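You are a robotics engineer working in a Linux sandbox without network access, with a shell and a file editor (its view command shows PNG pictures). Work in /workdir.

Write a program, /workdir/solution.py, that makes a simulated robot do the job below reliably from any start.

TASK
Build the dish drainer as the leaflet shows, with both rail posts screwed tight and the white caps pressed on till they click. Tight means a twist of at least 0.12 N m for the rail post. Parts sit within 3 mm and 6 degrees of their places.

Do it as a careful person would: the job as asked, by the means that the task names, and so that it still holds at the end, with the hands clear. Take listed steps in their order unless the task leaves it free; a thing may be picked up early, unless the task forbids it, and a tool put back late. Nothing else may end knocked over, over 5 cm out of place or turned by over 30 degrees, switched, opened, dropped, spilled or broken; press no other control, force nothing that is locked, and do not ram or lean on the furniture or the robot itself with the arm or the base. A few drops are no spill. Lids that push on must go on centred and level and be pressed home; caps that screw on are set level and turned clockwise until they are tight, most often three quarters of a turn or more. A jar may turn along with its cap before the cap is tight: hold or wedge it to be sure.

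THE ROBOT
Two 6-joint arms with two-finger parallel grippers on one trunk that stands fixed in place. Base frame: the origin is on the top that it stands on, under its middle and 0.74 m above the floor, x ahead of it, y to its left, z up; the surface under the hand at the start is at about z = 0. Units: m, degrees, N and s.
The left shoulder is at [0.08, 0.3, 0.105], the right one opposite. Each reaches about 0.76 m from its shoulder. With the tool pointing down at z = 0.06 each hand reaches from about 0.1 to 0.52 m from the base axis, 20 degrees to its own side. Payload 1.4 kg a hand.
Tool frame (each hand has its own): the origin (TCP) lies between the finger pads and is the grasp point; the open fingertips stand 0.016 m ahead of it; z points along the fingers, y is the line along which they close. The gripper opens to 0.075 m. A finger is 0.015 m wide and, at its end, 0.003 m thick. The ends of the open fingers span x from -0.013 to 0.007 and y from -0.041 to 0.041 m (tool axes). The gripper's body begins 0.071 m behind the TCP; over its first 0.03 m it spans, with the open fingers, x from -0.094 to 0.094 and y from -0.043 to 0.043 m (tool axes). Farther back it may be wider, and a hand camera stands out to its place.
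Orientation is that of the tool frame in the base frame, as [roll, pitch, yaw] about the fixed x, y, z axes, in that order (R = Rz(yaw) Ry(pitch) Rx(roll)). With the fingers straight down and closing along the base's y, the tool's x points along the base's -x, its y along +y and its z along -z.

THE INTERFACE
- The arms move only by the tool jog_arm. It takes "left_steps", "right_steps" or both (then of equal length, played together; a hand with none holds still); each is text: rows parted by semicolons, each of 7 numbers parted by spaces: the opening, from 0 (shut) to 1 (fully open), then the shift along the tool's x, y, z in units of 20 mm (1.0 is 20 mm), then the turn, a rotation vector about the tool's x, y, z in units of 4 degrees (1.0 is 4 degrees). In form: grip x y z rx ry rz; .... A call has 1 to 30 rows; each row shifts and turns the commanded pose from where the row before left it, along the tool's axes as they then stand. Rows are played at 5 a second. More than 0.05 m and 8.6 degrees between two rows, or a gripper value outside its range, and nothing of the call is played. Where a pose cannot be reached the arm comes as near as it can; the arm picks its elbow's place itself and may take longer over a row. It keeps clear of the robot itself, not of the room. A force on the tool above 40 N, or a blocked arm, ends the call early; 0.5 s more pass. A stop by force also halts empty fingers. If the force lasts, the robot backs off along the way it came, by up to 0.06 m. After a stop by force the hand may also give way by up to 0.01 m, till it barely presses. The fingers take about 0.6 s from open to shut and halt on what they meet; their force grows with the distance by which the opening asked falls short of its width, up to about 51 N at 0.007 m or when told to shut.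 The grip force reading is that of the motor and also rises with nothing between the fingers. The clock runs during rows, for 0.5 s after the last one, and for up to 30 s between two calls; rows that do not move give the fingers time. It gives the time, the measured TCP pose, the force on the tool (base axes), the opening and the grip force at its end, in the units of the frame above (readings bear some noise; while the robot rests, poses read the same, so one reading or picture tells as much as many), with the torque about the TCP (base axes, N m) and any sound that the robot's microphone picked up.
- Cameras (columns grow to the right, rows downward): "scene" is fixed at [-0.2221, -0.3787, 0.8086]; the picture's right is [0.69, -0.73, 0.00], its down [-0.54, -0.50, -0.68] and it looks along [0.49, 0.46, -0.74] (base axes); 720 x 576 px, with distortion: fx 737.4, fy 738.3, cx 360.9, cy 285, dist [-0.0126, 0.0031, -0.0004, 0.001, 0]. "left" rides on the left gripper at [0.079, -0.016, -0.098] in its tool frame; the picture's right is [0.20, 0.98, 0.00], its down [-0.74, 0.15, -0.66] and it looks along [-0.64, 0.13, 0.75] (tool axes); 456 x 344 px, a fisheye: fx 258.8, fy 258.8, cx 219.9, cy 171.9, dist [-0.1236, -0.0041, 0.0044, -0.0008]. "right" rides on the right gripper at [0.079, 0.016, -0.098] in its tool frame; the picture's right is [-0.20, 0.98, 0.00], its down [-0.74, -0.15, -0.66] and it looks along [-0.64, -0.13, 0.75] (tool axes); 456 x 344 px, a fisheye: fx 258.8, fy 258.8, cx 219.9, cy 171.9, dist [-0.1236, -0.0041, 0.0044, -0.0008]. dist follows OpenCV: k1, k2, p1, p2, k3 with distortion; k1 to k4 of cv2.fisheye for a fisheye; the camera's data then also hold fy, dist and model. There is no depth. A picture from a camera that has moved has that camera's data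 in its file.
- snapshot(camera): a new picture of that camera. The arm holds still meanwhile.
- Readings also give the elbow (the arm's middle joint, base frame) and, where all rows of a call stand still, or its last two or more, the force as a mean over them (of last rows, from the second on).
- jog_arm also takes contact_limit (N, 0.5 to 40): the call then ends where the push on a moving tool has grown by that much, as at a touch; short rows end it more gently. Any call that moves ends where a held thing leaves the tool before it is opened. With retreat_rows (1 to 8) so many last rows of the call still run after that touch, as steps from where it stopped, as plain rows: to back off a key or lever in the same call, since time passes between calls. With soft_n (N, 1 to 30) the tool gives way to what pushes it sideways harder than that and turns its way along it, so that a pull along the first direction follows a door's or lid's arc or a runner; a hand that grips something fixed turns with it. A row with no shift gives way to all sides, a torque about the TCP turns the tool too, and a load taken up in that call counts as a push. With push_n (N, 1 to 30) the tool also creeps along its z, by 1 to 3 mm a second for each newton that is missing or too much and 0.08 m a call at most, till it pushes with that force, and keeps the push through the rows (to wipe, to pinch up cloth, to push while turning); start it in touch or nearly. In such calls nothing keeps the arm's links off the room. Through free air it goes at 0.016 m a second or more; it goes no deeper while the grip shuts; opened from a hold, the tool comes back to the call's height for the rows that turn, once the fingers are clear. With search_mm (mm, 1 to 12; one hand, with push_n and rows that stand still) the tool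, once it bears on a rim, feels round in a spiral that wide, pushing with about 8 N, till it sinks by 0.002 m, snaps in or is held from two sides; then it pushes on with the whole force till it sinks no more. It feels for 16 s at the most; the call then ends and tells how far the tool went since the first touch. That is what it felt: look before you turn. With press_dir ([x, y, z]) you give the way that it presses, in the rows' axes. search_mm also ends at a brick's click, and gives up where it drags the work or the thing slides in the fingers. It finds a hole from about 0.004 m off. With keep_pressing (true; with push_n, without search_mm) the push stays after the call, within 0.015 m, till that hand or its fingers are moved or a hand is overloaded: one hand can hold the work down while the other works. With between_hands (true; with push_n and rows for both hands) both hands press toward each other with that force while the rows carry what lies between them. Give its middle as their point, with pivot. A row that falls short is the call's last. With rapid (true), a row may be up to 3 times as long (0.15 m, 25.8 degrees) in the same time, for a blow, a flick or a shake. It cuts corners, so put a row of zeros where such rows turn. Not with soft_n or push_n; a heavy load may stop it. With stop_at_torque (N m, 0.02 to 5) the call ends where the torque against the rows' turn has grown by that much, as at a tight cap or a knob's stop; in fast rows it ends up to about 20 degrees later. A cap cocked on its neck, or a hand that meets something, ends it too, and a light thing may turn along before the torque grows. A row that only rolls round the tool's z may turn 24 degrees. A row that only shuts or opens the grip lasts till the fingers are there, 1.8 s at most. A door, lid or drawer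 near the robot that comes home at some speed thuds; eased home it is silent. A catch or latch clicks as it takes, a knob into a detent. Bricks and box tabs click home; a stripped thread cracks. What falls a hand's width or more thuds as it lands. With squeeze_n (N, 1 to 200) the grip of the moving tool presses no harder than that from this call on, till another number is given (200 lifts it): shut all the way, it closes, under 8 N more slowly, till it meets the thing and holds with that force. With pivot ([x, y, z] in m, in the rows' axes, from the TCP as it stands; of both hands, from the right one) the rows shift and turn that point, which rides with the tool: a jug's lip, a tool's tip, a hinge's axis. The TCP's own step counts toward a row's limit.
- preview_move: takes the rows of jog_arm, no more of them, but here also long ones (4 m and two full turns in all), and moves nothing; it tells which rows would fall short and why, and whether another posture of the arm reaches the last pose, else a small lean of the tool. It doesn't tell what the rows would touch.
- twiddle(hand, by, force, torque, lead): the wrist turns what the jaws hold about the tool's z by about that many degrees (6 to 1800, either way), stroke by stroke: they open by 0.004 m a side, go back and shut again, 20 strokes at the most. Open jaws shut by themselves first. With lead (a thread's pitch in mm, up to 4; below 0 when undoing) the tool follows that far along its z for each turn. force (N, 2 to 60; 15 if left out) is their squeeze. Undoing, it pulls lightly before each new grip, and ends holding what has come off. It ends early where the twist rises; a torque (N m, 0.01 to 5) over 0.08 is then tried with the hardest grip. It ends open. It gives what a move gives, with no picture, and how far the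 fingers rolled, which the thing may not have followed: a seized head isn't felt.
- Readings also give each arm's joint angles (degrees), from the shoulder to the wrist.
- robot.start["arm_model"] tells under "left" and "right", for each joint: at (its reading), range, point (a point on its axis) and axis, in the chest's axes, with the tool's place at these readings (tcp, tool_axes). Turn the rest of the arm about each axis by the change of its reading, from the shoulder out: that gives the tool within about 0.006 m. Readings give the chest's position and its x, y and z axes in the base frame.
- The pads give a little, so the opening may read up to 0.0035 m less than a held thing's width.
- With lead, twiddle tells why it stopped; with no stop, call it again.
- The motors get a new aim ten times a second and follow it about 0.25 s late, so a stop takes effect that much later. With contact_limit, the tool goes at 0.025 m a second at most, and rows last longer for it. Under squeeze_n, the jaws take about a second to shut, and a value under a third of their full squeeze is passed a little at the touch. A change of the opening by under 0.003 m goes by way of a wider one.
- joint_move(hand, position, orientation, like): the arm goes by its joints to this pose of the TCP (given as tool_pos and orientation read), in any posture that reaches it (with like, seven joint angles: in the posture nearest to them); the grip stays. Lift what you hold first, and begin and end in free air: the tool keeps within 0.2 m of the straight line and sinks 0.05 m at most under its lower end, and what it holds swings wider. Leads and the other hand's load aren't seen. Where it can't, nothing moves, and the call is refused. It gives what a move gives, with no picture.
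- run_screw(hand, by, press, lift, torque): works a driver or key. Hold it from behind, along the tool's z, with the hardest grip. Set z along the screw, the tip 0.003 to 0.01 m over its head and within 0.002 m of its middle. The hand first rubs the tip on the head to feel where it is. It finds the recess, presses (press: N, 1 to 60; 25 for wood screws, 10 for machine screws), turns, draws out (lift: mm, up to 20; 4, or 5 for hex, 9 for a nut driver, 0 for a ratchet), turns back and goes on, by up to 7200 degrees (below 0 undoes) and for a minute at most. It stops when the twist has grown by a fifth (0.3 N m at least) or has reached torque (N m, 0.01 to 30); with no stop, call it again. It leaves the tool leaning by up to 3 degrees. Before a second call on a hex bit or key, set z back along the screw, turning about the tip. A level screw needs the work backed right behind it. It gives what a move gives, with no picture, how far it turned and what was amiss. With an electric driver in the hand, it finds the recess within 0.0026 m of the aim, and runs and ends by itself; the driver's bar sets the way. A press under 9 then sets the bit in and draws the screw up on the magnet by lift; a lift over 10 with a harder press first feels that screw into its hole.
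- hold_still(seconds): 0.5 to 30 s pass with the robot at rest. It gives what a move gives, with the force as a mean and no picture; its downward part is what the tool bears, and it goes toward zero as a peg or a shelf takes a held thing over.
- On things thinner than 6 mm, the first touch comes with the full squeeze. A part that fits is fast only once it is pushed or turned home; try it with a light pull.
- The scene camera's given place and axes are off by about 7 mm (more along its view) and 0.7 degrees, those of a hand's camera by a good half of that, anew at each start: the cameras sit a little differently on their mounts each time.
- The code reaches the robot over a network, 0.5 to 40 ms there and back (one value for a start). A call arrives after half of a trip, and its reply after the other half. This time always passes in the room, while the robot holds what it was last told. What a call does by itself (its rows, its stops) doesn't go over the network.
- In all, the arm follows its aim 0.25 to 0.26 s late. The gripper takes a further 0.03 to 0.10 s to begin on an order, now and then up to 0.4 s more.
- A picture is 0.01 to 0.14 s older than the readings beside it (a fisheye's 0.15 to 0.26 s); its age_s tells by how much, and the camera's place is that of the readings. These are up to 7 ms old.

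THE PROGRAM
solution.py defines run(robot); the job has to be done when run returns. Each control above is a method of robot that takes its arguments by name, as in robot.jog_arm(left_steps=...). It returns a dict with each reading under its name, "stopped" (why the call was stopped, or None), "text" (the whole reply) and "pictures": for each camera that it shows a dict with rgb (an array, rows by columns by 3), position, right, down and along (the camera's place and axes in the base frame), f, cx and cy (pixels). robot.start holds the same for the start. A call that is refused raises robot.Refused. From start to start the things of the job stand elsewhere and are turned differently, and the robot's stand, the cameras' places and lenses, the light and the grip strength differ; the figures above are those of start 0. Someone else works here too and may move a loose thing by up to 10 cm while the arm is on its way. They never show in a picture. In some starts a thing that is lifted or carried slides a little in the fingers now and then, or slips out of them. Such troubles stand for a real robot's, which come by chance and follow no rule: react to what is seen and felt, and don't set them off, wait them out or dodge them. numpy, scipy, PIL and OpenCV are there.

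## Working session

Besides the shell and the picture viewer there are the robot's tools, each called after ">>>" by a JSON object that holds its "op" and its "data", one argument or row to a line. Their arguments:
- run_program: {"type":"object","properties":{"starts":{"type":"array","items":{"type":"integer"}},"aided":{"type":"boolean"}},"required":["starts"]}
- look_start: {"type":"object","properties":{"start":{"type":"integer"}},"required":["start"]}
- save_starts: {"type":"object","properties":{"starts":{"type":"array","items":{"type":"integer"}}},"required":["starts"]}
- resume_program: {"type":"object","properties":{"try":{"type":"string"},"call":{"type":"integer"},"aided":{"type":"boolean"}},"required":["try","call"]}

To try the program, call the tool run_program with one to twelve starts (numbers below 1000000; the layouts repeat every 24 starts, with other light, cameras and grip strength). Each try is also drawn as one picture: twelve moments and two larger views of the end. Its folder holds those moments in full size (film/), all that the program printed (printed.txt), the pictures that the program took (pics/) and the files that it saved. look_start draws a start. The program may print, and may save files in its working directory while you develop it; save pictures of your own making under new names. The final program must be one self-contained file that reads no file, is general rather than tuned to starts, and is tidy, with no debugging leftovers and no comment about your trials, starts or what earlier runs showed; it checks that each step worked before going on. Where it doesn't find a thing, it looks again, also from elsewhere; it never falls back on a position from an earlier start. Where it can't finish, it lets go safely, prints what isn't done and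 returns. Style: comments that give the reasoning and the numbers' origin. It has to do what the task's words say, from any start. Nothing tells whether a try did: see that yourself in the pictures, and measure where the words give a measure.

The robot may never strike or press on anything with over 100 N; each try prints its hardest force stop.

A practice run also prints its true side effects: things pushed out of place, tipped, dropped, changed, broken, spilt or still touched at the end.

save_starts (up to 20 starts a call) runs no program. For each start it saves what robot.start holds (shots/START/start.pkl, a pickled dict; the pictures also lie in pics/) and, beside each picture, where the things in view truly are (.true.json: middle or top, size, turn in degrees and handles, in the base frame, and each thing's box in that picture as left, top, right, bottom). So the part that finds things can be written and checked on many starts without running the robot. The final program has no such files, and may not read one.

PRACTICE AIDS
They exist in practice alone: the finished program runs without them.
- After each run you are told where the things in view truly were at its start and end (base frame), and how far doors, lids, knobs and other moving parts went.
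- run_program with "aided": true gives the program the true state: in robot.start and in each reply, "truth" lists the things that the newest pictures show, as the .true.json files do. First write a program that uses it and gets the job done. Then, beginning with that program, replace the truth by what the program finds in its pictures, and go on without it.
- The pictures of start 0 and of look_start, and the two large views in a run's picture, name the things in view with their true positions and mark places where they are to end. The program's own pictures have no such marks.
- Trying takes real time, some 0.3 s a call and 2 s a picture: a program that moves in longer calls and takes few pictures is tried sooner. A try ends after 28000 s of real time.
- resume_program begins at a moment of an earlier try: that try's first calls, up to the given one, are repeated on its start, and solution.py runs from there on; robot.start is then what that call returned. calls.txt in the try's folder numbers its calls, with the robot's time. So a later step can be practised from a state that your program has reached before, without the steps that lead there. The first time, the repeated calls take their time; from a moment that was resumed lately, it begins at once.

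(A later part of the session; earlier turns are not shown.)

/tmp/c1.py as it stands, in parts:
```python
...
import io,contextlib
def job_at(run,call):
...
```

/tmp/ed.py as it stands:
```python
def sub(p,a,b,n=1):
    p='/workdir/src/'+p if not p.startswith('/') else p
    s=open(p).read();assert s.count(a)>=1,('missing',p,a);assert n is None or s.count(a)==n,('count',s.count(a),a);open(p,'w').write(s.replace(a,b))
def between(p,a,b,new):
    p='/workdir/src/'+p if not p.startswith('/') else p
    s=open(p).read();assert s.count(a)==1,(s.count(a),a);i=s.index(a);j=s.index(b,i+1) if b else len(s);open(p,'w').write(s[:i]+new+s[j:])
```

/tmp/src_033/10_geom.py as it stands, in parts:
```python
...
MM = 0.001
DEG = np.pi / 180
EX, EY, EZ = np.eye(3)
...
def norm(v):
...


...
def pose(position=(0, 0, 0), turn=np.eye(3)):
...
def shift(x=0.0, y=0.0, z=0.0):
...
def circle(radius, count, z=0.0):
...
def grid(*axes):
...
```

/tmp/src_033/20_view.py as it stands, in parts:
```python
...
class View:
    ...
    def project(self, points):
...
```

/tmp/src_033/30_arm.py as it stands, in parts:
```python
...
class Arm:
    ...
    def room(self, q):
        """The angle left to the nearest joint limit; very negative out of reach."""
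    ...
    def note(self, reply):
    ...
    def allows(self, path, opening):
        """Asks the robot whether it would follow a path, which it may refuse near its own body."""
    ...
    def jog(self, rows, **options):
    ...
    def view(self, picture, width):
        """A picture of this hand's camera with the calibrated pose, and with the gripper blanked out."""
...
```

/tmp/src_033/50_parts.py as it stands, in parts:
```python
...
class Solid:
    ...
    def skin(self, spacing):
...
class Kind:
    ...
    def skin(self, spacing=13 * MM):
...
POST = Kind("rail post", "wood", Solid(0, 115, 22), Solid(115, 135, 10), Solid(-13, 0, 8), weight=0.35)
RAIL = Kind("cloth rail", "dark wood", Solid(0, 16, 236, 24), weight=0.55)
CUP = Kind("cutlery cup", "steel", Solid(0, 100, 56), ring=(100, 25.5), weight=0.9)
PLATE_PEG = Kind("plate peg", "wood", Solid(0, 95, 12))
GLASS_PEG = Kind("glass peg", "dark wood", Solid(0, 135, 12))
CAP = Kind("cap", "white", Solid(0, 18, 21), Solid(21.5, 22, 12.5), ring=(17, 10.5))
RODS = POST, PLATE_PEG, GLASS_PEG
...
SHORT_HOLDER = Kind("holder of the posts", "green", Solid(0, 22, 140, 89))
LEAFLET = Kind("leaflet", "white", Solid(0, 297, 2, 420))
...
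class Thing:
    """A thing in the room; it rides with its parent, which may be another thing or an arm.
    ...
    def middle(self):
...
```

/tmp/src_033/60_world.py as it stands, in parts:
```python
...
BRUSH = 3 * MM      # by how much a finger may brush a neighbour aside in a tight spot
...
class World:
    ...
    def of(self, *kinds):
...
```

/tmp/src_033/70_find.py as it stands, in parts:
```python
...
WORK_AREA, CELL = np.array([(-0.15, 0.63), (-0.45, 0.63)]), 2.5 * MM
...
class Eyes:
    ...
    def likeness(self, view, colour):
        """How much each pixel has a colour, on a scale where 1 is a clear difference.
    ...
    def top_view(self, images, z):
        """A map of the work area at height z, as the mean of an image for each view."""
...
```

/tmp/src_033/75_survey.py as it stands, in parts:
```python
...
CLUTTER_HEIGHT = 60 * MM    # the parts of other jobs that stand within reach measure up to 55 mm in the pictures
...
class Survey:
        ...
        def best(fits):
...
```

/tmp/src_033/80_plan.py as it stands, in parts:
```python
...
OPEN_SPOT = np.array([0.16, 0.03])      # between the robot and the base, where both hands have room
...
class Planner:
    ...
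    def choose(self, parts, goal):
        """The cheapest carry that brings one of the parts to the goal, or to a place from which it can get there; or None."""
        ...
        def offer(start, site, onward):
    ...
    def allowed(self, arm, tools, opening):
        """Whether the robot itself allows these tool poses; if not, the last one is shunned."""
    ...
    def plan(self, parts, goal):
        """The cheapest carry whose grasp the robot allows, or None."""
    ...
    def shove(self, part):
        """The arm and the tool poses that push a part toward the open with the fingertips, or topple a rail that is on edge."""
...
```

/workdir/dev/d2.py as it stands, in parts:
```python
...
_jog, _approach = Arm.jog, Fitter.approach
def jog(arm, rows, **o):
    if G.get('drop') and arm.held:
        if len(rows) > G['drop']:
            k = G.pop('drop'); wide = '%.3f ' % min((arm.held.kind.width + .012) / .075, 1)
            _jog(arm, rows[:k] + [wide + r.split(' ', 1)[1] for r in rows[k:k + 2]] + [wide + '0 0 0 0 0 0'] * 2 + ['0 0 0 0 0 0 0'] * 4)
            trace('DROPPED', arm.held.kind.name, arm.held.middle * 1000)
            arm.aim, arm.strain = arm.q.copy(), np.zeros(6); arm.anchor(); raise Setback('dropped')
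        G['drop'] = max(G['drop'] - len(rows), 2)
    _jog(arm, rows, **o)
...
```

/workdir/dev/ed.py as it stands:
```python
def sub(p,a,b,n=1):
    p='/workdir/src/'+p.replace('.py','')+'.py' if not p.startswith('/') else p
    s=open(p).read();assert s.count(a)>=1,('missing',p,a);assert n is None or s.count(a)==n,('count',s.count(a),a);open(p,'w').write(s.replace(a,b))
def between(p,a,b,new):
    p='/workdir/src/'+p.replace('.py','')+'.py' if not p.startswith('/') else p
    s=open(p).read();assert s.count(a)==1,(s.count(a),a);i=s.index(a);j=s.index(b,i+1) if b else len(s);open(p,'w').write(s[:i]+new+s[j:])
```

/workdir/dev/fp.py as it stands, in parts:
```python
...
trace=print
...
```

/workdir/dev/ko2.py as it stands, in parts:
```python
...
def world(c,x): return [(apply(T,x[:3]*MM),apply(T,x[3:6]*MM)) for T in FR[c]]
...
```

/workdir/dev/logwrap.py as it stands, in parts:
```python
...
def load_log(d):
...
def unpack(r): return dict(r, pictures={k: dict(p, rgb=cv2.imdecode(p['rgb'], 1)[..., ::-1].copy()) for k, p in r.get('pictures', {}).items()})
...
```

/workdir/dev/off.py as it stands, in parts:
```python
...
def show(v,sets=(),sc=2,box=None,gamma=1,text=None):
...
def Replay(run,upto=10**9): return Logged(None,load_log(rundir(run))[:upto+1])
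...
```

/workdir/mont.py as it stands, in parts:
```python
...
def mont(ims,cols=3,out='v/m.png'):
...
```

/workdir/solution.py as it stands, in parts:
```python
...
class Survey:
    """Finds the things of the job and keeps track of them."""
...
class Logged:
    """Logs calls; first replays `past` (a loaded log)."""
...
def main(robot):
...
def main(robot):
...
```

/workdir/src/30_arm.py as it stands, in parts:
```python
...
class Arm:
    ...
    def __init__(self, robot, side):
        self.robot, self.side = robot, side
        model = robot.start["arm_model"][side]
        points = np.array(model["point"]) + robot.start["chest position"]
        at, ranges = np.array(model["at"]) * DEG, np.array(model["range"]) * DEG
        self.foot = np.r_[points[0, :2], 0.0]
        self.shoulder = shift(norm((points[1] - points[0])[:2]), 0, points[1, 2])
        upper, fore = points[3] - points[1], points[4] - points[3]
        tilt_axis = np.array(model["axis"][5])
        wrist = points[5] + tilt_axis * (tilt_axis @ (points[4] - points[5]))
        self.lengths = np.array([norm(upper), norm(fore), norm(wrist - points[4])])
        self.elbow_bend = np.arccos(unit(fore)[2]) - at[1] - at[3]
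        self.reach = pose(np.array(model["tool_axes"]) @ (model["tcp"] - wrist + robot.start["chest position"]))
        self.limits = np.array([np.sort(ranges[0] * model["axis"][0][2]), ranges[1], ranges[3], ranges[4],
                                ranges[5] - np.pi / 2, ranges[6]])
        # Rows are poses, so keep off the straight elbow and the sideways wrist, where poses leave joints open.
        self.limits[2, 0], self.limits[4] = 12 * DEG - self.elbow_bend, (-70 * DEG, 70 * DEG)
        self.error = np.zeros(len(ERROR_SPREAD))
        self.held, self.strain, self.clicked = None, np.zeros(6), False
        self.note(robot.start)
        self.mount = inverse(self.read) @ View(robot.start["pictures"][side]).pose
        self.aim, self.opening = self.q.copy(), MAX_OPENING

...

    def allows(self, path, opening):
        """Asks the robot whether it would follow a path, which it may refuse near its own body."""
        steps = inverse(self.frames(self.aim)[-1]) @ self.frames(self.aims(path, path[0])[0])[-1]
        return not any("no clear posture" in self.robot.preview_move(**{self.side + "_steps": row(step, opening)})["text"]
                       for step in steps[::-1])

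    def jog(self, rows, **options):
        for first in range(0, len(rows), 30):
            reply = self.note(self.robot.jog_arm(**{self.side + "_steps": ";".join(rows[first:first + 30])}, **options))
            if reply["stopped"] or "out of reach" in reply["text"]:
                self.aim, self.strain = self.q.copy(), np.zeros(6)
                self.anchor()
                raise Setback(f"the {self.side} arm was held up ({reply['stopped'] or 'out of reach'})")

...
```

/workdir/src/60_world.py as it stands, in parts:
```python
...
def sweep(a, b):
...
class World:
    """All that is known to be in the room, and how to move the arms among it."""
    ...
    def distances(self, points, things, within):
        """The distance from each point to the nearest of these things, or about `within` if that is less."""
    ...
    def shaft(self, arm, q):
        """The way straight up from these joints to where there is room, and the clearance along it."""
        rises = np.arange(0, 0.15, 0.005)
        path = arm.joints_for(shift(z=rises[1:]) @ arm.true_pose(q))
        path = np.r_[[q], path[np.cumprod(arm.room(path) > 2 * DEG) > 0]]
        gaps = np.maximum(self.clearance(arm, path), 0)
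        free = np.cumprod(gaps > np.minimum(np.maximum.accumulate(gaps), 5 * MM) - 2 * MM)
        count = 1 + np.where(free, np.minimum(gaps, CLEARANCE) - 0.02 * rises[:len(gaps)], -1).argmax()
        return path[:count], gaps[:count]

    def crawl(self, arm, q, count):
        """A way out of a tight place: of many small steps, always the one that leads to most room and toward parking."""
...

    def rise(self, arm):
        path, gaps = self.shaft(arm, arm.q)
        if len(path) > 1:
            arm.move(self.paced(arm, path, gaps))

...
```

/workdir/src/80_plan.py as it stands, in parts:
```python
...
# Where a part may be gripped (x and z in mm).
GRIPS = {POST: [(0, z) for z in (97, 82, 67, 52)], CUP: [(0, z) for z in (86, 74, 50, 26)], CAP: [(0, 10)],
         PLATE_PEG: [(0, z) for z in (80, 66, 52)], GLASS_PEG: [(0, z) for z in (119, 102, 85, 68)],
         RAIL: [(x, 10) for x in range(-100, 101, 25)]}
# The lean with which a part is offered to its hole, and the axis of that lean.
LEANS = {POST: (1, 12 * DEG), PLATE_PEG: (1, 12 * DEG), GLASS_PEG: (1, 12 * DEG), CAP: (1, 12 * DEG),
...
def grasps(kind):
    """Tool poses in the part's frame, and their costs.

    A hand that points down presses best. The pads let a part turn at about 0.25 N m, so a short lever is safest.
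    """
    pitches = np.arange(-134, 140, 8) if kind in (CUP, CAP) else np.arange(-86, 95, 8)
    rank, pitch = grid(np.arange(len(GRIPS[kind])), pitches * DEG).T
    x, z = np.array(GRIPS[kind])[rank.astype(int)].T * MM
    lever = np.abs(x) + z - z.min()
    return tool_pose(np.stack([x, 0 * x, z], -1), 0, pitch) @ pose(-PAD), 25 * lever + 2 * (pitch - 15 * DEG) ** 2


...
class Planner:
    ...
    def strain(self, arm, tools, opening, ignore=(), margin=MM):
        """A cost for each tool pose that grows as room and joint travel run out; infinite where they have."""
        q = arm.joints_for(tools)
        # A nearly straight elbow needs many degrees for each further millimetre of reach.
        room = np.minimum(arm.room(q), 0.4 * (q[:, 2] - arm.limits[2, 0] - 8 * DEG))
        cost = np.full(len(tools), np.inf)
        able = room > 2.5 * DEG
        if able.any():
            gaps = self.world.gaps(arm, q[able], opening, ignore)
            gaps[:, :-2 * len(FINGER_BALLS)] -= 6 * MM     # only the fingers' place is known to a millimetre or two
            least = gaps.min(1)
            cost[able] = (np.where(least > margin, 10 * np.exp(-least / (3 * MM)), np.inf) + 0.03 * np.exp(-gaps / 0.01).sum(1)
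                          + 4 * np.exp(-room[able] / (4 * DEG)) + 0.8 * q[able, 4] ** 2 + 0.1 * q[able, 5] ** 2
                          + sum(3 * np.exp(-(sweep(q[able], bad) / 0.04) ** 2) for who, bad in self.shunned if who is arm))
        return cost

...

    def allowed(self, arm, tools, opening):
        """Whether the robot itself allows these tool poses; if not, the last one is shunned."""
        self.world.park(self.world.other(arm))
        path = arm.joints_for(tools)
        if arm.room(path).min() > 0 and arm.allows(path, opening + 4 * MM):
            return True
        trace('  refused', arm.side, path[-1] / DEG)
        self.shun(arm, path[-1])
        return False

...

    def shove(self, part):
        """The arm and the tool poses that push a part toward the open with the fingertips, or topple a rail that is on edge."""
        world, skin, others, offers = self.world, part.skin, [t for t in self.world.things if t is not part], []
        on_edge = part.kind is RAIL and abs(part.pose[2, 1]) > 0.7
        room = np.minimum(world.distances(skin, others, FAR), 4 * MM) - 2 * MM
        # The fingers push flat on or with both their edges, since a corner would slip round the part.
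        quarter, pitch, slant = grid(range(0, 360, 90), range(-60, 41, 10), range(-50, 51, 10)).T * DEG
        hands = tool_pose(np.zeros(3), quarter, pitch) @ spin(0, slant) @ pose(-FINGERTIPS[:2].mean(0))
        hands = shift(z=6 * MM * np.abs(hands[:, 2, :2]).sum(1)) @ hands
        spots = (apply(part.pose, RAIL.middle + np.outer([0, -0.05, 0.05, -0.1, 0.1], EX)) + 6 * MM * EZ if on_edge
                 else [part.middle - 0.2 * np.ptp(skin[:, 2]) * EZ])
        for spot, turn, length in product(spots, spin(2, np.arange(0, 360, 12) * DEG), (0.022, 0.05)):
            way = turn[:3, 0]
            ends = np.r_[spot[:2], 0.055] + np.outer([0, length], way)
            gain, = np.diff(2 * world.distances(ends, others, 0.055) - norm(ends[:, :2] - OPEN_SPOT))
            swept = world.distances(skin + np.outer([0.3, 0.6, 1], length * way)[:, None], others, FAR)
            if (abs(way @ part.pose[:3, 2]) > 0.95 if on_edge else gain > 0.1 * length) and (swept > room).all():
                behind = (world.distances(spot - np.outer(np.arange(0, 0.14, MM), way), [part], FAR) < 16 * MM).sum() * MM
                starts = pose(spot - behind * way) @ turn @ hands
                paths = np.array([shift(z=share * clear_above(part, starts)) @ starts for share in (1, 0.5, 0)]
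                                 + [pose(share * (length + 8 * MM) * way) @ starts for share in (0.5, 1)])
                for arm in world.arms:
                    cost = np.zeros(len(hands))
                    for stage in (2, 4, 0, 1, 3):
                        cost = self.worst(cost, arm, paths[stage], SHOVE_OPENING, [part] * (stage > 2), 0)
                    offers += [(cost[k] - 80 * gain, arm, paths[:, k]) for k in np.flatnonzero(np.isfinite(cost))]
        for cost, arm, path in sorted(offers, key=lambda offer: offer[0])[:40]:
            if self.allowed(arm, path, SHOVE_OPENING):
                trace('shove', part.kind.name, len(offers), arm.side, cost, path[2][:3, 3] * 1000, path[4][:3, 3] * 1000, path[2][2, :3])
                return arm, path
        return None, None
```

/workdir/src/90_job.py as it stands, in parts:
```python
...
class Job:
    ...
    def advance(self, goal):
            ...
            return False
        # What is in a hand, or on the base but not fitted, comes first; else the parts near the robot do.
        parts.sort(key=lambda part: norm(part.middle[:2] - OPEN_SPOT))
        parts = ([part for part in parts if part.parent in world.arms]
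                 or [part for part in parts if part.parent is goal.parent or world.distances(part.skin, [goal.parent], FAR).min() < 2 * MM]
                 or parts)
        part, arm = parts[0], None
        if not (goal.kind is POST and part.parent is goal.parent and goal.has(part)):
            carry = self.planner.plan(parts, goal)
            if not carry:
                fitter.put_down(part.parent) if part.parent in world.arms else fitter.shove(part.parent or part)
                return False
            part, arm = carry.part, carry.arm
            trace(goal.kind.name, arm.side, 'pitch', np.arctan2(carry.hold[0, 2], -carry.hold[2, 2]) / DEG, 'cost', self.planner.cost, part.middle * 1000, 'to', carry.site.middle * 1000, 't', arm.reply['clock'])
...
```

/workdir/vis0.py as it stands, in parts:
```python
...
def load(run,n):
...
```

```bash
cd /workdir && python3 - <<'E'
exec(open('dev/ed.py').read())
between('30_arm','    def allows(self, path, opening):','    def jog(','')
sub('30_arm','''            if reply["stopped"] or "out of reach" in reply["text"]:
''','''            self.balks = self.balks + 1 if reply["stopped"] or "out of reach" in reply["text"] else 0
            if self.balks:
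''')
sub('30_arm','self.held, self.strain, self.clicked = None, np.zeros(6), False','self.held, self.strain, self.clicked, self.balks = None, np.zeros(6), False, 0')
sub('60_world','''        path = np.r_[[q], path[np.cumprod(arm.room(path) > 2 * DEG) > 0]]
''','''        path = np.r_[[q], path[np.cumprod(arm.room(path) > 2 * DEG) > 0]]
        guard = self.gaps(arm, path, max(arm.width, arm.opening), self.things).min(1)
        path = path[np.cumprod(guard > min(guard[0], -BRUSH) - MM) > 0]
''')
sub('60_world','''    def rise(self, arm):
        path, gaps = self.shaft(arm, arm.q)
''','''    def rise(self, arm):
        """Lifts the hand; one that has been held up again and again edges toward more room instead."""
        path, gaps = self.crawl(arm, arm.q, 2 * arm.balks) if arm.balks > 1 else self.shaft(arm, arm.q)
''')
between('80_plan','    def allowed(self, arm, tools, opening):','    def shove(','')
sub('90_job','self.planner.plan(parts, goal)','self.planner.choose(parts, goal)')
sub('80_plan','''GRIPS = {POST: [(0, z) for z in (97, 82, 67, 52)], CUP: [(0, z) for z in (86, 74, 50, 26)], CAP: [(0, 10)],
         PLATE_PEG: [(0, z) for z in (80, 66, 52)], GLASS_PEG: [(0, z) for z in (119, 102, 85, 68)],
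         RAIL: [(x, 10) for x in range(-100, 101, 25)]}
''','''GRIPS = {POST: [(0, z) for z in (97, 82, 67, 52)], CUP: [(0, z) for z in (86, 74, 50, 26)],
         PLATE_PEG: [(0, z) for z in (80, 66, 52)], GLASS_PEG: [(0, z) for z in (119, 102, 85, 68)],
         RAIL: [(x, 10) for x in range(-100, 101, 25)], CAP: [(x, 10) for x in (0, -4.5, 4.5)]}
''')
sub('80_plan','''    A hand that points down presses best. The pads let a part turn at about 0.25 N m, so a short lever is safest.
    """''','''    A hand that points down presses best. The pads let a part turn at about 0.25 N m, so a short lever is safest.
    A cap is gripped off its middle, near the pads' edges, only where there is no room otherwise.
    """''')
sub('80_plan','lever = np.abs(x) + z - z.min()','lever = np.abs(x) * (25 if kind is CAP else 1) + z - z.min()')
sub('80_plan','''0.1 * q[able, 5] ** 2
                          + sum(3 * np.exp(-(sweep(q[able], bad) / 0.04) ** 2) for who, bad in self.shunned if who is arm))
''','''0.1 * q[able, 5] ** 2)
            failures = sum(np.exp(-(sweep(q[able], bad) / 0.04) ** 2) for who, bad in self.shunned if who is arm)
            cost[able] += failures * (2 + cost[able] / 2)
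''')
sub('80_plan','''            gain, = np.diff(2 * world.distances(ends, others, 0.055) - norm(ends[:, :2] - OPEN_SPOT))
''','''            free = np.minimum(world.distances(ends, others, 0.055), world.distances(ends, world.cores, 0.1) - GUARD)
            gain, = np.diff(2 * free - norm(ends[:, :2] - OPEN_SPOT))
''')
between('80_plan','''        for cost, arm, path in sorted(offers''',None,'''        cost, arm, path = min(offers, key=lambda offer: offer[0], default=(0, None, None))  # trace
        if arm: trace('shove', part.kind.name, len(offers), arm.side, cost, path[2][:3, 3] * 1000, path[4][:3, 3] * 1000, path[2][2, :3])  # trace
        return min(offers, key=lambda offer: offer[0], default=(0, None, None))[1:]
''')
E
grep -n "planner.plan\|\.allowed\|\.allows\|barred" src/* dev/*.py | grep -v "^dev/p[0-9]" | head; cat dev/sh.py dev/smoke.py; sed -n '/^\[2[23][0-9]\]/,/^\[25[0-9]\]/p' runs/033_start92/out.txt | cut -c1-170 | head -40
```

```text
dev/d1.py:7:    carry = job.planner.plan(parts, goal)
dev/sh.py:3:Planner.allowed=lambda *a:True
import sys;sys.argv=sys.argv[:1]
exec(open('/workdir/dev/fp.py').read());np.set_printoptions(precision=2,suppress=True)
Planner.allowed=lambda *a:True
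def chain(job,th,g):
    for k in range(4):
        t=time.time()
        try: arm,path=job.planner.shove(th)
        except Setback as e: print(e);return
        if th.kind is RAIL: return
        d=(path[4]-path[2])[:3,3];th.put(pose(d-unit(d)*.008)@th.pose);c=job.planner.choose([th],g);print('   ',time.time()-t,job.planner.cost)
        if c: return
for run,k in (('030_start20',816),('030_start13',811),('030_start5',791)):
    job=at(run,k);print(run);chain(job,[c for c in job.world.of(CAP) if not c.fitted][0],sites(job.survey.base)[-1])
for s in (22,9): print(s);chain(*fallen_job(s,'cup'))
for r in RUNS:
    if glob.glob(f'/tmp/rep/{r}.pkl'):
        job,th,g=fallen_job(r[9:],'cloth')
        if job and abs(th.pose[2,1])>.7: print(r,th.middle);chain(job,th,g)
# whole job on the mock with stubbed vision; argv: start, failure rate
exec(open('/workdir/dev/off.py').read());exec(open('/workdir/dev/mw.py').read())
import io,contextlib
s,rate=int(sys.argv[1]),float(sys.argv[2]);R=np.random.default_rng(s);bad=lambda k=1:R.random()<rate*k
Mock.preview_move=lambda s,**k:dict(text='')
_jm=Mock.joint_move;Mock.joint_move=lambda s,like=None,**k:_jm(s,**k)
w,base=mock_world(s);robot=w.arms[0].robot;_W=World;World=lambda r:w;un=w.unseen;w.unseen=_W(robot).unseen;Arm.find_mount=lambda *a:1;job=Job(robot);World=_W;w.unseen=un
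job.survey.base=base;job.eyes.calibration=Calibration(w.arms,base.pose);job.eyes.grey={a:np.ones(3)*100 for a in w.arms}
_fit=Eyes.fit
def fit(s,t,*a,**k):
    if R.random()<.1: _fit(s,t,*a,**k)
    return t.pose,(0.2 if bad() else .9)
Eyes.fit=fit
_sh=Fitter.see_held
def sh(s,arm,v):
    l=arm.held.local
    if R.random()<.3: _sh(s,arm,v)
    arm.held.local=l
Fitter.see_held=sh;Survey.sight_base=lambda s,v:0 if bad(.3) else 1
Arm.grips=lambda s,k:not bad(.3)
def mkf(_f):
  def find(s,kind,views,*a,**k):
    if R.random()<.3: _f(s,kind,views,*a,**k)
    return Thing(kind,flat_pose(*R.uniform([.15,-.2,0],[.22,.2,3]))@kind.rests()[int(R.random()<.3 and kind in(CUP,RAIL))]) if kind in GRIPS else None
  return find
Survey.find=mkf(Survey.find);Survey.find_fallen=mkf(Survey.find_fallen)
_c=Fitter.caught;Fitter.caught=staticmethod(lambda arm:(_c(arm),not bad())[1])
for n in('offer','press','start_thread'):
    def mk(f): return lambda *a:(f(*a),not bad(2))[1]
    setattr(Fitter,n,mk(getattr(Fitter,n)))
Fitter.clicked=lambda s:not bad()
_n=Arm.note
def note(s,r): r=_n(s,r);s.twist=.3*(R.random()<.6);return r
Arm.note=note
o=io.StringIO();t=time.time()
try:
    with contextlib.redirect_stdout(o): m=job.build();job.persist(job.withdraw)
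finally:
    open(f'/tmp/smoke{s}.txt','w').write(o.getvalue())
import collections;print(m,robot.st['clock'],len(robot.log),time.time()-t,collections.Counter(l for l in o.getvalue().split('\n') if l.startswith('Setb')))
[221]   base 43 43 0.18 [-0.19  0.21] 0.03
[221]   seated 0.88 [-0.82  0.34  0.24] [-0.  -0.3]
[232]   base 229 231 8.10 [-1.55  0.25] -0.57
[232]   base 219 219 2.49 [0.58 0.1 ] -0.02
[232]   base 116 116 2.01 [-0.08  0.32] 0.05
[232]   sight holder of the plate pegs 0.95 [356.21 342.67  11.  ] [-0.58  0.58] [0.02 0.  ]
[232]   sight holder of the posts 0.91 [ 221.1  -241.22   11.01] [ 6.36 -6.83] [0.   0.01]
[232]   sight cloth rail 0.97 [162.07  81.82   8.07] [0.55 0.09] [0.02 0.04]
[232]   sight cutlery cup 0.89 [  52.64 -112.34   50.1 ] [1.24 0.98] [ 0.01 -0.02]
[232]   sight cap 0.97 [ 150.9  -127.64    9.03] [0.41 0.21] [-0.  0.]
[232]   sight cap 0.91 [111.99 202.42   8.79] [-0.14  0.5 ] [0.02 0.06]
[232]   sight cap 0.89 [ 418.02 -255.39    9.14] [ 0.95 -0.68] [ 0. -0.]
[232]   sight rail post 0.61 [ 244.57 -322.74   11.01] [ 1.02 -1.1 ] [56.85  7.15]
[232]   sight glass peg 0.96 [ 239.29 -128.86    6.01] [1.33 0.04] [ 49.58 -28.72]
[232]   sight glass peg 0.92 [ 132.65 -148.77    5.97] [-0.12  0.81] [57.24  2.6 ]
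[232]   sight glass peg nan [-128.74 -229.86    6.05] [0. 0.] [55.61 13.78]
[236] rail post right pitch 74.00 cost 37.98 [ 244.57 -322.74   11.01] to [247.81  46.08  85.5 ] t 479.10
[239]   sight rail post 0.83 [ 245.61 -324.68   12.35] [ 1.08 -2.17] [56.82  7.38]
[240]       settle 0 [ 0.59  3.54 -6.7 ] [ 0.05  0.58  0.39 -1.4   1.08 -0.16]
[241]       settle 1 [ 0.4   3.63 -5.4 ] [ 0.16  0.4   0.33 -1.15  0.99 -0.18]
[242]       settle 2 [ 0.23  2.85 -4.31] [-0.06  0.1   0.37 -1.05  1.02 -0.06]
[244]   at [-2.67  7.93  4.88] tips 11.84 [ 1.7 -0.2  9.2]
[245]   gripped 20.30 58.00
[249]   base 54 64 4.92 [-0.19  0.49] -0.01
[249]   held 0.62 [-7.82 19.79  0.13] [  0.     0.04 -10.3 ]
[249]   offer side -1 (-5, 0) give [-6.68 -0.71 13.21] [3.7  9.17] lever 104.47 K [1.64 0.04 0.91]
[250]       settle 0 [-4.42 -6.98 -9.57] [ 0.28 -0.09 -0.15  2.56 -0.42 -0.31]
```

```bash
cd /workdir && cat dev/bel.py; ls runs/033_start92/state_* | tr '\n' ' ' | sed 's/runs.033_start92.//g'; grep -n "pitch" runs/033_start92/out.txt runs/033_start116/out.txt | grep -v "plate peg\|cap" | cut -c10-170
```

```text
# exec after off.py: job at the believed state after a call
_C={}
def beliefs(run):
    if run not in _C: _C.clear();log=load_log(rundir(run));_C[run]=log,pickle.load(open(f'/tmp/rep/{run}.pkl','rb')),Job(Logged(None,log[:1]))
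    return _C[run]
def at(run,i):
    log,B,job=beliefs(run);b=B[i];w=job.world
    for a,x,g in zip(w.arms,b['arms'],b['grey']): a.__dict__.update(x);a.held=None;a.anchored=True;job.eyes.grey[a]=g
    def K(k):
        if isinstance(k,str): return globals()[k]
        ss=[Solid(0,1,1) for _ in k];[s.__dict__.update(x) for s,x in zip(ss,k)];return Kind('obstacle',None,*ss)
    w.things=[Thing(K(t[0]),t[1]) for t in b['things']];w.table=w.things[0];w.unseen=[wall(b['unseen'][0])] if len(b['unseen'])==1 else World(job.robot).unseen
    for th,t in zip(w.things,b['things']):
        th.fitted=t[2];p=t[3]
        if isinstance(p,str): p=w.arms[p=='right'];p.held=th
        elif p is not None: p=w.things[p]
        th.put(t[1],p)
    job.survey.base=w.of(BASE)[0];job.eyes.calibration=c=Calibration(w.arms,job.survey.base.pose);job.planner.shunned=[]
    k=max(j for j in B if j<=i and B[j]['cal']);c.state,c.doubt=[x.copy() for x in B[k]['cal']];job.site=b['site']
    return job
def view_at(run,i,state=None):
    job=at(run,i if state is None else state);log=beliefs(run)[0];n,kw,r=log[i];arm=job.world.arms[kw['camera']=='right']
    arm.q,arm.width=[beliefs(run)[1][i]['arms'][arm.side=='right'][k] for k in('q','width')]
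    v=arm.view(unpack(r)['pictures'][arm.side],arm.width);v.limbs=limbs(job.world.other(arm))+limbs(arm,arm.q)[:2];v.call=i;return job,v
def overlay(run,i,sc=3,box=None,gamma=.8):
    job,v=view_at(run,i);w=job.world;base=job.survey.base
    sets=[np.concatenate([v.project(apply(base.pose,hole_outline(h,INSERT_RADIUS if k>12 else HOLE_RADIUS,16)[0])) for k,h in enumerate(HOLES)]+[v.project(apply(base.pose,top_outline(BOARD,.01)[0]))])]
    o=[v.project(t.kind.outline(t.pose,v.eye)[0]) for t in w.things if t.kind in GRIPS or t.kind in SLOTS]
    return show(v,sets+[np.concatenate(o)],sc,box,gamma,text=f'{run[4:]} {i}')
def true_of(run,i,name,near):
    ts=[t for t in beliefs(run)[0][i][2].get('truth',[]) if name in t['name']]
    return min(ts,key=lambda t:norm(np.array(t['centre'])-near)) if ts else None
state_221.pkl state_411.pkl state_448.pkl state_488.pkl state_527.pkl state_555.pkl state_585.pkl state_614.pkl state_644.pkl state_677.pkl state_705.pkl state_734.pkl state_764.pkl state_792.pkl state_835.pkl state_866.pkl state_896.pkl state_931.pkl state_963.pkl state_98.pkl start92/out.txt:55:[102] rail post left pitch 58.00 cost 6.23 [ 221.01 -199.6    33.02] to [248.03  44.28  85.5 ] t 207.10
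start92/out.txt:72:[130] rail post left pitch 26.00 cost 2.39 [248.19  44.29  85.5 ] to [392.79 185.95  85.5 ] t 263.20
start92/out.txt:145:[236] rail post right pitch 74.00 cost 37.98 [ 244.57 -322.74   11.01] to [247.81  46.08  85.5 ] t 479.10
start92/out.txt:162:[264] rail post right pitch 26.00 cost 2.53 [247.62  46.58  85.5 ] to [364.92 -10.13  85.5 ] t 520.90
start92/out.txt:187:[292] rail post left pitch -54.00 cost 8.85 [282.79  86.53  38.99] to [271.   204.83  85.5 ] t 566.70
start92/out.txt:202:[318] rail post left pitch 26.00 cost 2.63 [270.78 204.74  85.5 ] to [365.19 -10.82  85.5 ] t 610.10
start92/out.txt:274:[425] cloth rail right pitch 42.00 cost 2.51 [163.55  81.91   8.12] to [376.77  87.9  151.  ] t 835.70
start92/out.txt:306:[465] cutlery cup right pitch 26.00 cost 2.50 [  53.06 -111.23   50.04] to [316.92 -61.57  60.  ] t 891.30
start92/out.txt:542:[808] glass peg left pitch -46.00 cost 5.53 [ 239.88 -128.59    5.96] to [305.41   1.9   77.5 ] t 1335.70
start92/out.txt:561:[840] glass peg right pitch 58.00 cost 5.48 [-126.23 -232.03    6.13] to [231.17   9.32  77.5 ] t 1362.80
start92/out.txt:578:[870] glass peg right pitch -54.00 cost 7.91 [ 134.27 -148.66    5.88] to [223.43 -55.21  77.5 ] t 1462.10
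start116/out.txt:49:[69] rail post left pitch 50.00 cost 5.62 [ 220.07 -199.28   33.04] to [393.25 186.88  85.5 ] t 111.00
start116/out.txt:119:[173] rail post right pitch 66.00 cost 11.45 [ 242.56 -320.54   11.02] to [246.24  46.69  85.5 ] t 385.40
start116/out.txt:136:[201] rail post right pitch 26.00 cost 2.38 [245.96  46.92  85.5 ] to [364.74  -6.62  85.5 ] t 424.20
start116/out.txt:208:[310] cloth rail right pitch 42.00 cost 2.49 [163.06  83.67   8.14] to [376.03  86.8  151.  ] t 644.60
start116/out.txt:237:[345] cutlery cup right pitch 26.00 cost 2.48 [  53.31 -110.78   50.1 ] to [317.25 -64.59  60.  ] t 707.50
start116/out.txt:476:[696] glass peg left pitch -46.00 cost 5.65 [ 239.08 -127.81    5.98] to [306.14  -2.32  77.5 ] t 1163.50
start116/out.txt:497:[728] glass peg right pitch 58.00 cost 4.63 [-130.71 -229.91    6.18] to [231.5    5.65  77.5 ] t 1185.40
start116/out.txt:516:[760] glass peg right pitch 66.00 cost 9.25 [ 133.25 -147.9     5.93] to [223.69 -59.72  77.5 ] t 1287.10
start116/out.txt:529:[775] glass peg right pitch 66.17 cost 5.26 [210.37 -70.89  85.51] to [223.69 -59.72  77.5 ] t 1316.60
```

```bash
cd /workdir && cat > /tmp/c3.py <<'E'
__name__='x'
exec(open('/tmp/c1.py').read())
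def ov(j,L,i,sc=1.5):
    w=j.world;a=w.arms[L[i][1]['camera']=='right']
    k=max(k for k in range(i) if not isinstance(L[k][2],str) and a.side+'_tool_pos' in L[k][2]);a.note(L[k][2])
    v=a.view(unpack(L[i][2])['pictures'][a.side],a.width)
    cl=[t for t in w.things if t.kind.colour is None and abs(t.kind.high-CLUTTER_HEIGHT)<1e-6]
    P=lambda p:v.project(p)[(p-v.eye)@v.pose[:3,2]>0]
    return show(v,[np.concatenate([P(t.skin) for t in cl]),np.concatenate([P(t.skin) for t in w.of(POST,GLASS_PEG,SHORT_HOLDER)])],sc,gamma=.7,text=i),cl
if __name__=='__main__':
  ims=[]
  for run,st,calls in(('033_start92',221,(239,)),('033_start116',158,(176,))):
    j=job_at(run,st);L=load_log('runs/'+run)
    sn=[i for i in range(st,calls[0]+2) if L[i][0]=='snapshot']
    for i in sn[-2:]: im,cl=ov(j,L,i);ims.append(im)
    print([(*(t.middle[:2]*1000).round(),round(t.kind.half[0]*1000)) for t in cl if norm(t.middle[:2]-[.24,-.32])<.15])
  mont(ims,2)
E
python3 /tmp/c3.py | sed 's/np.float64//g'
```

```text
(no output)
```

View /workdir/v/m.png

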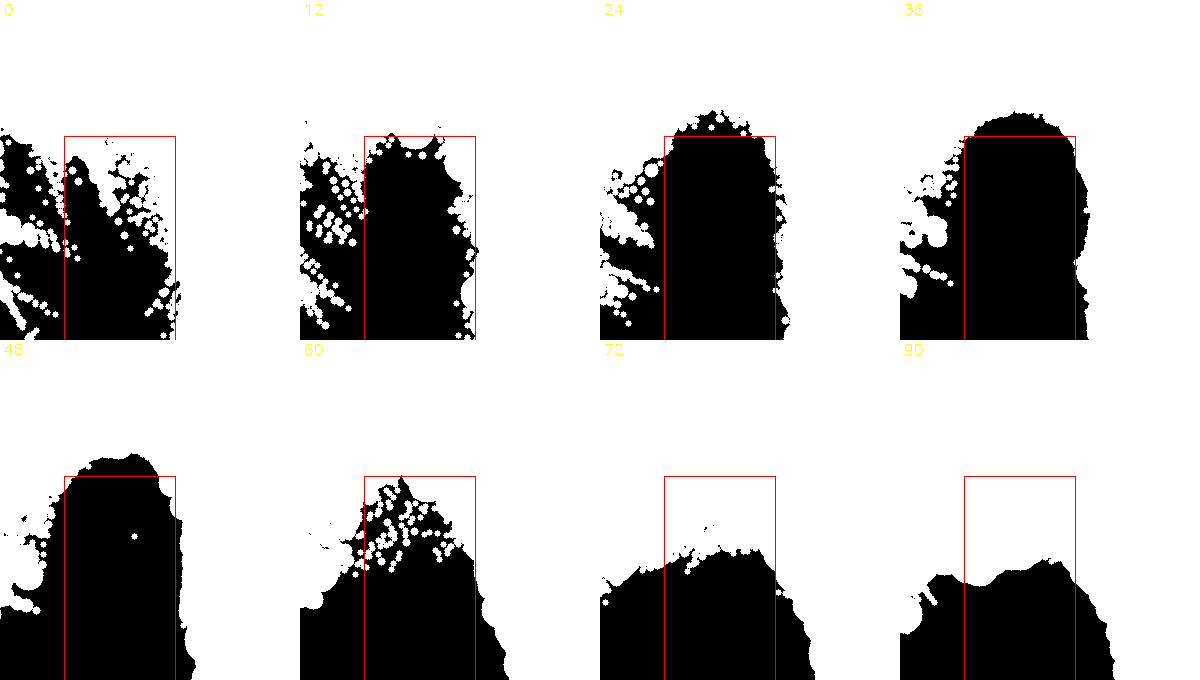

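```bash
cd /workdir && (sed -n '1,5p' /tmp/c1.py; sed -n '3,9p' /tmp/c3.py) > dev/ja.py && sed -i "s/^if __name__=='__main__':/if 1:/" /tmp/c3.py && python3 /tmp/c3.py | sed 's/np.float64//g'
```

```text
[((298.0), (-355.0), 26), ((285.0), (-402.0), 23), ((188.0), (-430.0), 20), ((315.0), (-428.0), 18)]
[((310.0), (-398.0), 32), ((183.0), (-358.0), 32)]
```

View /workdir/v/m.png

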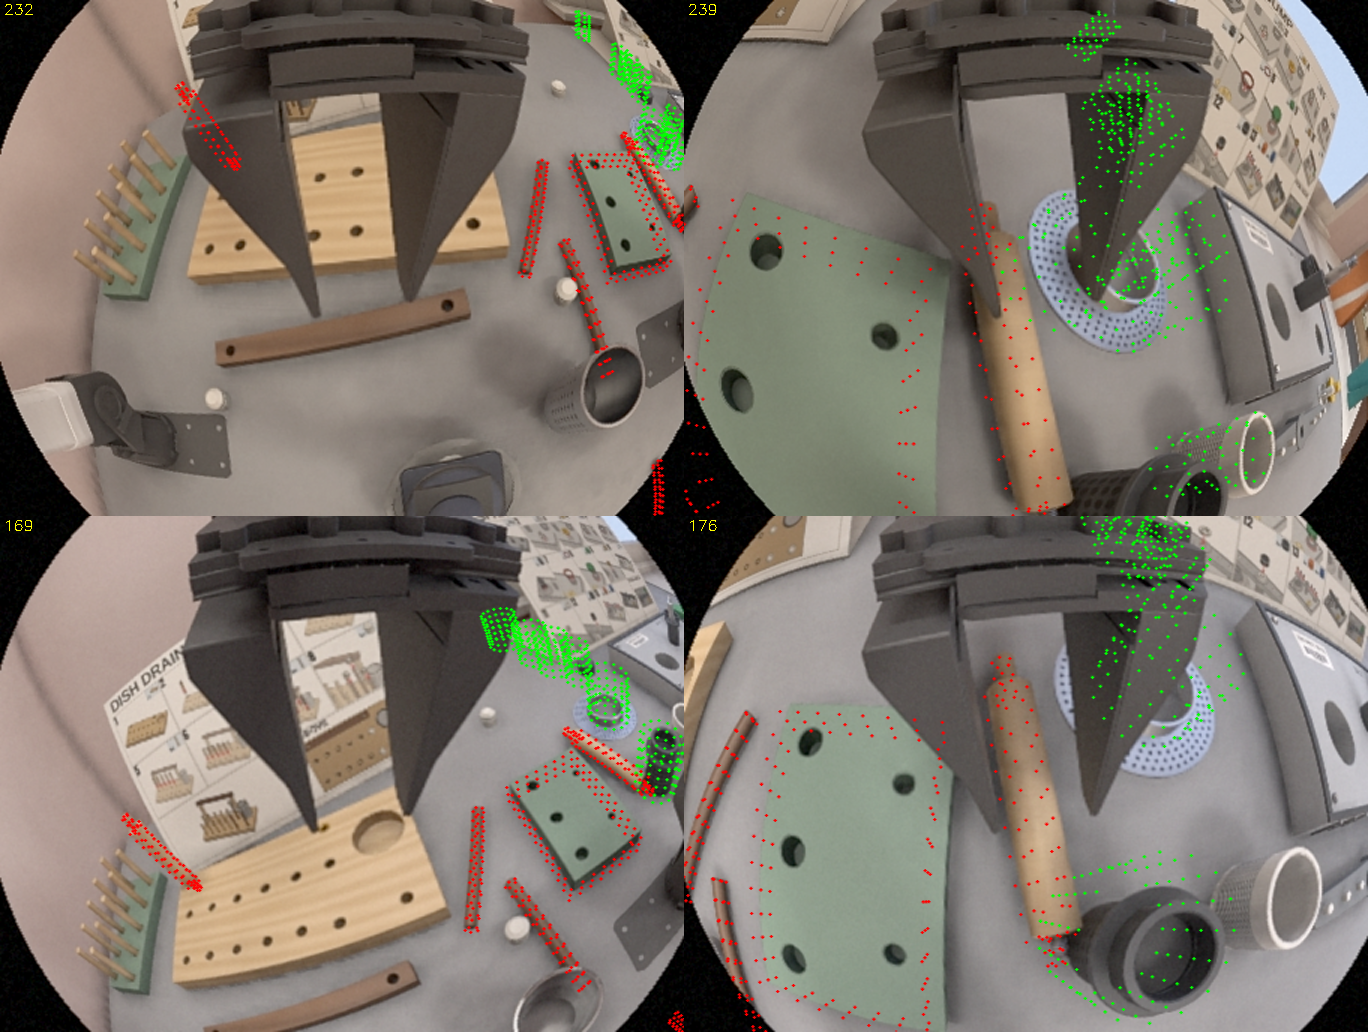

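```bash
cd /workdir && cat dev/rv.py; cat dev/tm.py | head -30
```

```text
# offline: rebuild views from a log.  V=log_views(job,log,a,b)
def log_views(job,log,a,b):
    out=[]
    for i,(n,kw,r) in enumerate(log[:b+1]):
        if isinstance(r,str) or i==0: continue
        if 'left_tool_pos' in r and n!='snapshot':
            for arm in job.world.arms: arm.note(r)
        if n=='snapshot' and i>=a:
            arm=job.world.arms[kw['camera']=='right'];v=arm.view(unpack(r)['pictures'][arm.side],arm.width);v.limbs=limbs(job.world.other(arm))+limbs(arm,arm.q)[:2];v.call=i;out.append(v)
    return out
def offline_first_look(run):
    log=load_log(rundir(run));job=Job(Logged(None,log));V=log_views(job,log,0,120)
    def tour(points,count,known=(),arm=None):
        vs=[V.pop(0) for _ in range(min(count,len(V)))]
        for v in vs: v.pose=v.arm.true_pose(v.q)@v.arm.mount
        job.eyes.views=job.eyes.views+vs;return vs or job.eyes.views
    job.eyes.tour=tour
    for a in job.world.arms: a.move=lambda *x,**k:None
    job.survey.first_look();return job
import io,contextlib
def before_stock(r):
    class Stop(Exception): pass
    def ts(s,views): G['s']=s,views;raise Stop
    old=Survey.take_stock;Survey.take_stock=ts
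    try:
        with contextlib.redirect_stdout(io.StringIO()): offline_first_look(r)
    except Stop: pass
    Survey.take_stock=old;return G['s']
def fallen_case(run,state,a,b,kind,near):
    log=load_log(rundir(run));job=Job(Logged(None,log));restore(job,run,state);V=log_views(job,log,a,b)
    w=job.world;w.things.remove(min(w.of(kind),key=lambda t:norm(t.middle[:2]-near)))
    return job,V
def topmap(w,title,hl=None,sc=600):
    im=np.full((480,620,3),255,np.uint8)
    def px(p): return np.c_[310-p[:,1]*sc,400-p[:,0]*sc].astype(np.int32)
    for t in w.things[1:]:
        if t.kind is LEAFLET or t.kind.half[2]>.3: sk=t.skin;sk=sk[sk[:,2]<.12]
        else: sk=t.skin
        if len(sk)<3: continue
        c=(255,0,0) if t is hl else (0,0,0) if t.kind.colour else (130,130,130)
        cv2.polylines(im,[cv2.convexHull(px(sk))],True,c,1)
    if hl is not None: cv2.circle(im,tuple(map(int,px(apply(hl.pose,hl.kind.high*EZ)[None])[0])),4,(0,0,255),-1)
    cv2.putText(im,title,(5,20),0,.7,(0,0,0),2);return im
```

```bash
cd /workdir && mkdir -p /tmp/cl && cat > dev/cl1.py <<'E'
import sys,io,contextlib
run_=sys.argv[1].split('/')[-1];exec(open(f'/workdir/runs/{run_}/solution.py').read())
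class Stop(BaseException): pass
def fc(s,views):
    im={v:s.eyes.likeness(v,'anything') for v in views};names={id(v):k for k,v in globals().items() if isinstance(v,Kind)}
    pickle.dump(([s.eyes.top_view(im,z) for z in(.015,.03,.045)],[(names[id(t.kind)],t.pose) for t in s.world.things if t.kind.colour]),open(f'/tmp/cl/{run_}.pkl','wb'));raise Stop
Survey.find_clutter=fc
try:
    with contextlib.redirect_stdout(io.StringIO()): main(Logged(None,load_log('/workdir/runs/'+run_)[:200]))
except Stop: pass
E
time (ls -d runs/033_* runs/032_* | grep -v start70 | OMP_NUM_THREADS=1 xargs -P2 -n1 python3 dev/cl1.py); ls /tmp/cl | wc -l; grep -n "def top_view" -A22 src/70_find.py; grep -n "def likeness" -A32 src/70_find.py
```

```text
23
186:    def top_view(self, images, z):
187-        """A map of the work area at height z, as the mean of an image for each view."""
188-        xs, ys = [np.arange(low, high, 4 * CELL) + 1.5 * CELL for low, high in WORK_AREA]
189-        points, total, weights = grid(xs, ys, [z]), 0, 0.05
190-
191-        def fine(values):
192-            return cv2.resize(values.reshape(len(xs), len(ys), -1).astype(np.float32), None, fx=4, fy=4)
193-
194-        for view, image in images.items():
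195-            rays, pixels = points - view.eye, view.project(points)
196-            weight = np.clip(0.25 ** 2 * -rays[:, 2] / norm(rays) ** 3, 0, 1) * view.shows(pixels)
197-            weight[weight > 0] *= self.in_sight(view, points[weight > 0], swell=4 * MM)
198-            values = cv2.remap(image, fine(pixels), None, cv2.INTER_LINEAR)
199-            total, weights = total + fine(weight) * np.nan_to_num(values), weights + fine(weight) * np.isfinite(values)
200-        return total / weights
201-
202-    def guesses(self, kind, rest, images, count, background=0.0):
203-        """The likeliest poses of a thing that rests so: its cross-section is slid and turned over the top view."""
204-        middle, standing = apply(rest, kind.middle)[2], kind.round and abs(rest[2, 2]) > 0.9
205-        picture = self.top_view(images, middle + (0.97 * kind.half[2] if standing else 0.5 * kind.half[1] * kind.round))
206-        picture, cells = picture * (1 - background), int(norm(kind.half) / CELL) + 5
207-        section = grid(*[np.arange(-cells, cells + 1) * CELL] * 2, [middle]).reshape(2 * cells + 1, -1, 3)
208-        yaws, scores = np.arange(0, 1 if standing else 180, 4) * DEG, []
104:    def likeness(self, view, colour):
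105-        """How much each pixel has a colour, on a scale where 1 is a clear difference.
106-
107-        Red over blue is about 0.5 on both woods, 0.13 on paper and 0.05 on the caps; green over red is 0.2 on the holders.
108-        """
109-        (red, green, blue), patch = self.shades(view), np.ones((5, 5))
110-        if colour in ("wood", "dark wood"):
111-            return ramp(red - blue, 0.12, 0.45)
112-        if colour == "green":
113-            return ramp(green - red, 0.03, 0.16) * ramp(green - blue, 0.02, 0.08)
114-        if colour == "white":
115-            return ramp(blue, -0.4, 0.8)
116-        if colour == "shaded white":
117-            return 3 * red - 1.5 * blue     # no shade is too deep for a cap to be brighter and warmer than the table round it
118-        if colour == "steel":
119-            return ramp(green - cv2.erode(green, patch), 0.1, 0.5) * ramp(green, -0.9, -0.4) * ramp(red - blue, 0.35, 0.2)
120-        busy = ramp(cv2.morphologyEx(green, cv2.MORPH_GRADIENT, patch), 0.12, 0.25)
121-        other = np.maximum(busy, ramp(green, -0.8, -1.1)) * ramp(np.abs(red - green), 0.15, 0.08)
122-        return cv2.morphologyEx(other, cv2.MORPH_CLOSE, np.ones((13, 13)))
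123-
124-    def novelty(self, view, colour):
125-        """How much each pixel looks like a fallen part, and unlike the bare ground; not a number where there is no such."""
126-        world, (base,) = self.world, self.world.of(BASE)
127-        rays = view.rays(grid(*[np.arange(1, size, 3) for size in view.size]))
128-        board = apply(inverse(base.pose), view.eye + rays * (BOARD[2] - view.eye[2]) / np.minimum(rays[:, 2:], -1e-3))
129-        # Wood and white also stand out on the holders and on the robot's plates.
130-        others = [thing for thing in world.things if thing not in (world.table, base)
131-                  and (colour == "steel" or thing.kind in GRIPS or thing.kind.half[2] > BASE.half[2])]
132-        free = np.isinf(world.depths(view.eye, rays, others + view.limbs, 3 * MM))
133-        plain = np.isinf(world.depths(view.eye, rays, [base, world.unseen[-1]], 3 * MM))
134-        wooden = ((np.abs(board[:, :2]) < BASE.half[:2] - 3 * MM).all(1) & (norm(board[:, None] - HOLES).min(1) > 10 * MM)
135-                  & (np.abs(norm(board - RECESS) - RECESS_RADIUS + 4 * MM) > 8 * MM))
136-        plain, wooden = [view.open * cv2.resize((free & mask).reshape(view.size[0] // 3, -1).T.astype(np.float32), view.size)
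real	4m43.880s
user	7m56.233s
sys	0m8.663s
```

```bash
cd /workdir && cat > dev/cl2.py <<'E'
exec(open('/workdir/dev/off.py').read())
W0=Replay('033_start92',0)
def clutter(w,solid,new):
    depth = distance_transform_edt(np.pad(solid, 1))[1:-1, 1:-1] * CELL;out=[]
    rods = w.of(*RODS);bulky = [t for t in w.things if t not in (w.table, *rods)]
    cells = grid(*[low + CELL * np.arange(count) for low, count in zip(WORK_AREA[:, 0], solid.shape)], [0.0])
    if new:
        col=cells+np.outer([0.005, 0.03, 0.06], EZ)[:,None]
        depth*=((w.distances(col,bulky,.05).min(0)>.04)&(w.distances(col,rods,.05).min(0)>.018)).reshape(solid.shape)
    while depth.max() > 12 * MM:
        i, j = np.unravel_index(depth.argmax(), depth.shape)
        place, radius = shift(*(WORK_AREA[:, 0] + np.array([i, j]) * CELL)), min(depth[i, j], 0.04)
        cv2.circle(depth, (int(j), int(i)), int(1.7 * radius / CELL), 0.0, -1)
        column = place[:3, 3] + np.outer([0.005, 0.03, 0.06], EZ)
        if w.distances(column, bulky, 0.05).min() > 0.04 and w.distances(column, rods, 0.05).min() > 0.018: out.append((i,j,radius))
    return out
ims=[]
for f in sorted(glob.glob('/tmp/cl/*'))[slice(*map(int,sys.argv[1:]))]:
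    M,T=pickle.load(open(f,'rb'));w=World(W0);w.things+=[Thing(globals()[k],p) for k,p in T]
    im=np.repeat((np.clip(M[1],0,1)*140+(M[1]>.7)*80).astype(np.uint8)[...,None],3,2)
    for t in w.things:
        if t.kind.colour and t.kind is not LEAFLET: cv2.polylines(im,[cv2.convexHull(((t.skin[:,:2]-WORK_AREA[:,0])/CELL)[:,::-1].astype(np.int32))],True,(255,128,0),1)
    for new,c in((1,(0,0,255)),(0,(0,255,0))):
        for i,j,r in clutter(w,M[1]>.7,new): cv2.circle(im,(int(j),int(i)),int(r/CELL),c,1)
    im=im[::-1,::-1].copy();cv2.putText(im,f[17:-4],(3,14),0,.5,(0,255,255));ims.append(im)
print(ims[0].shape);mont(ims,4)
E
python3 dev/cl2.py 11 23
```

```text
(312, 432, 3)
```

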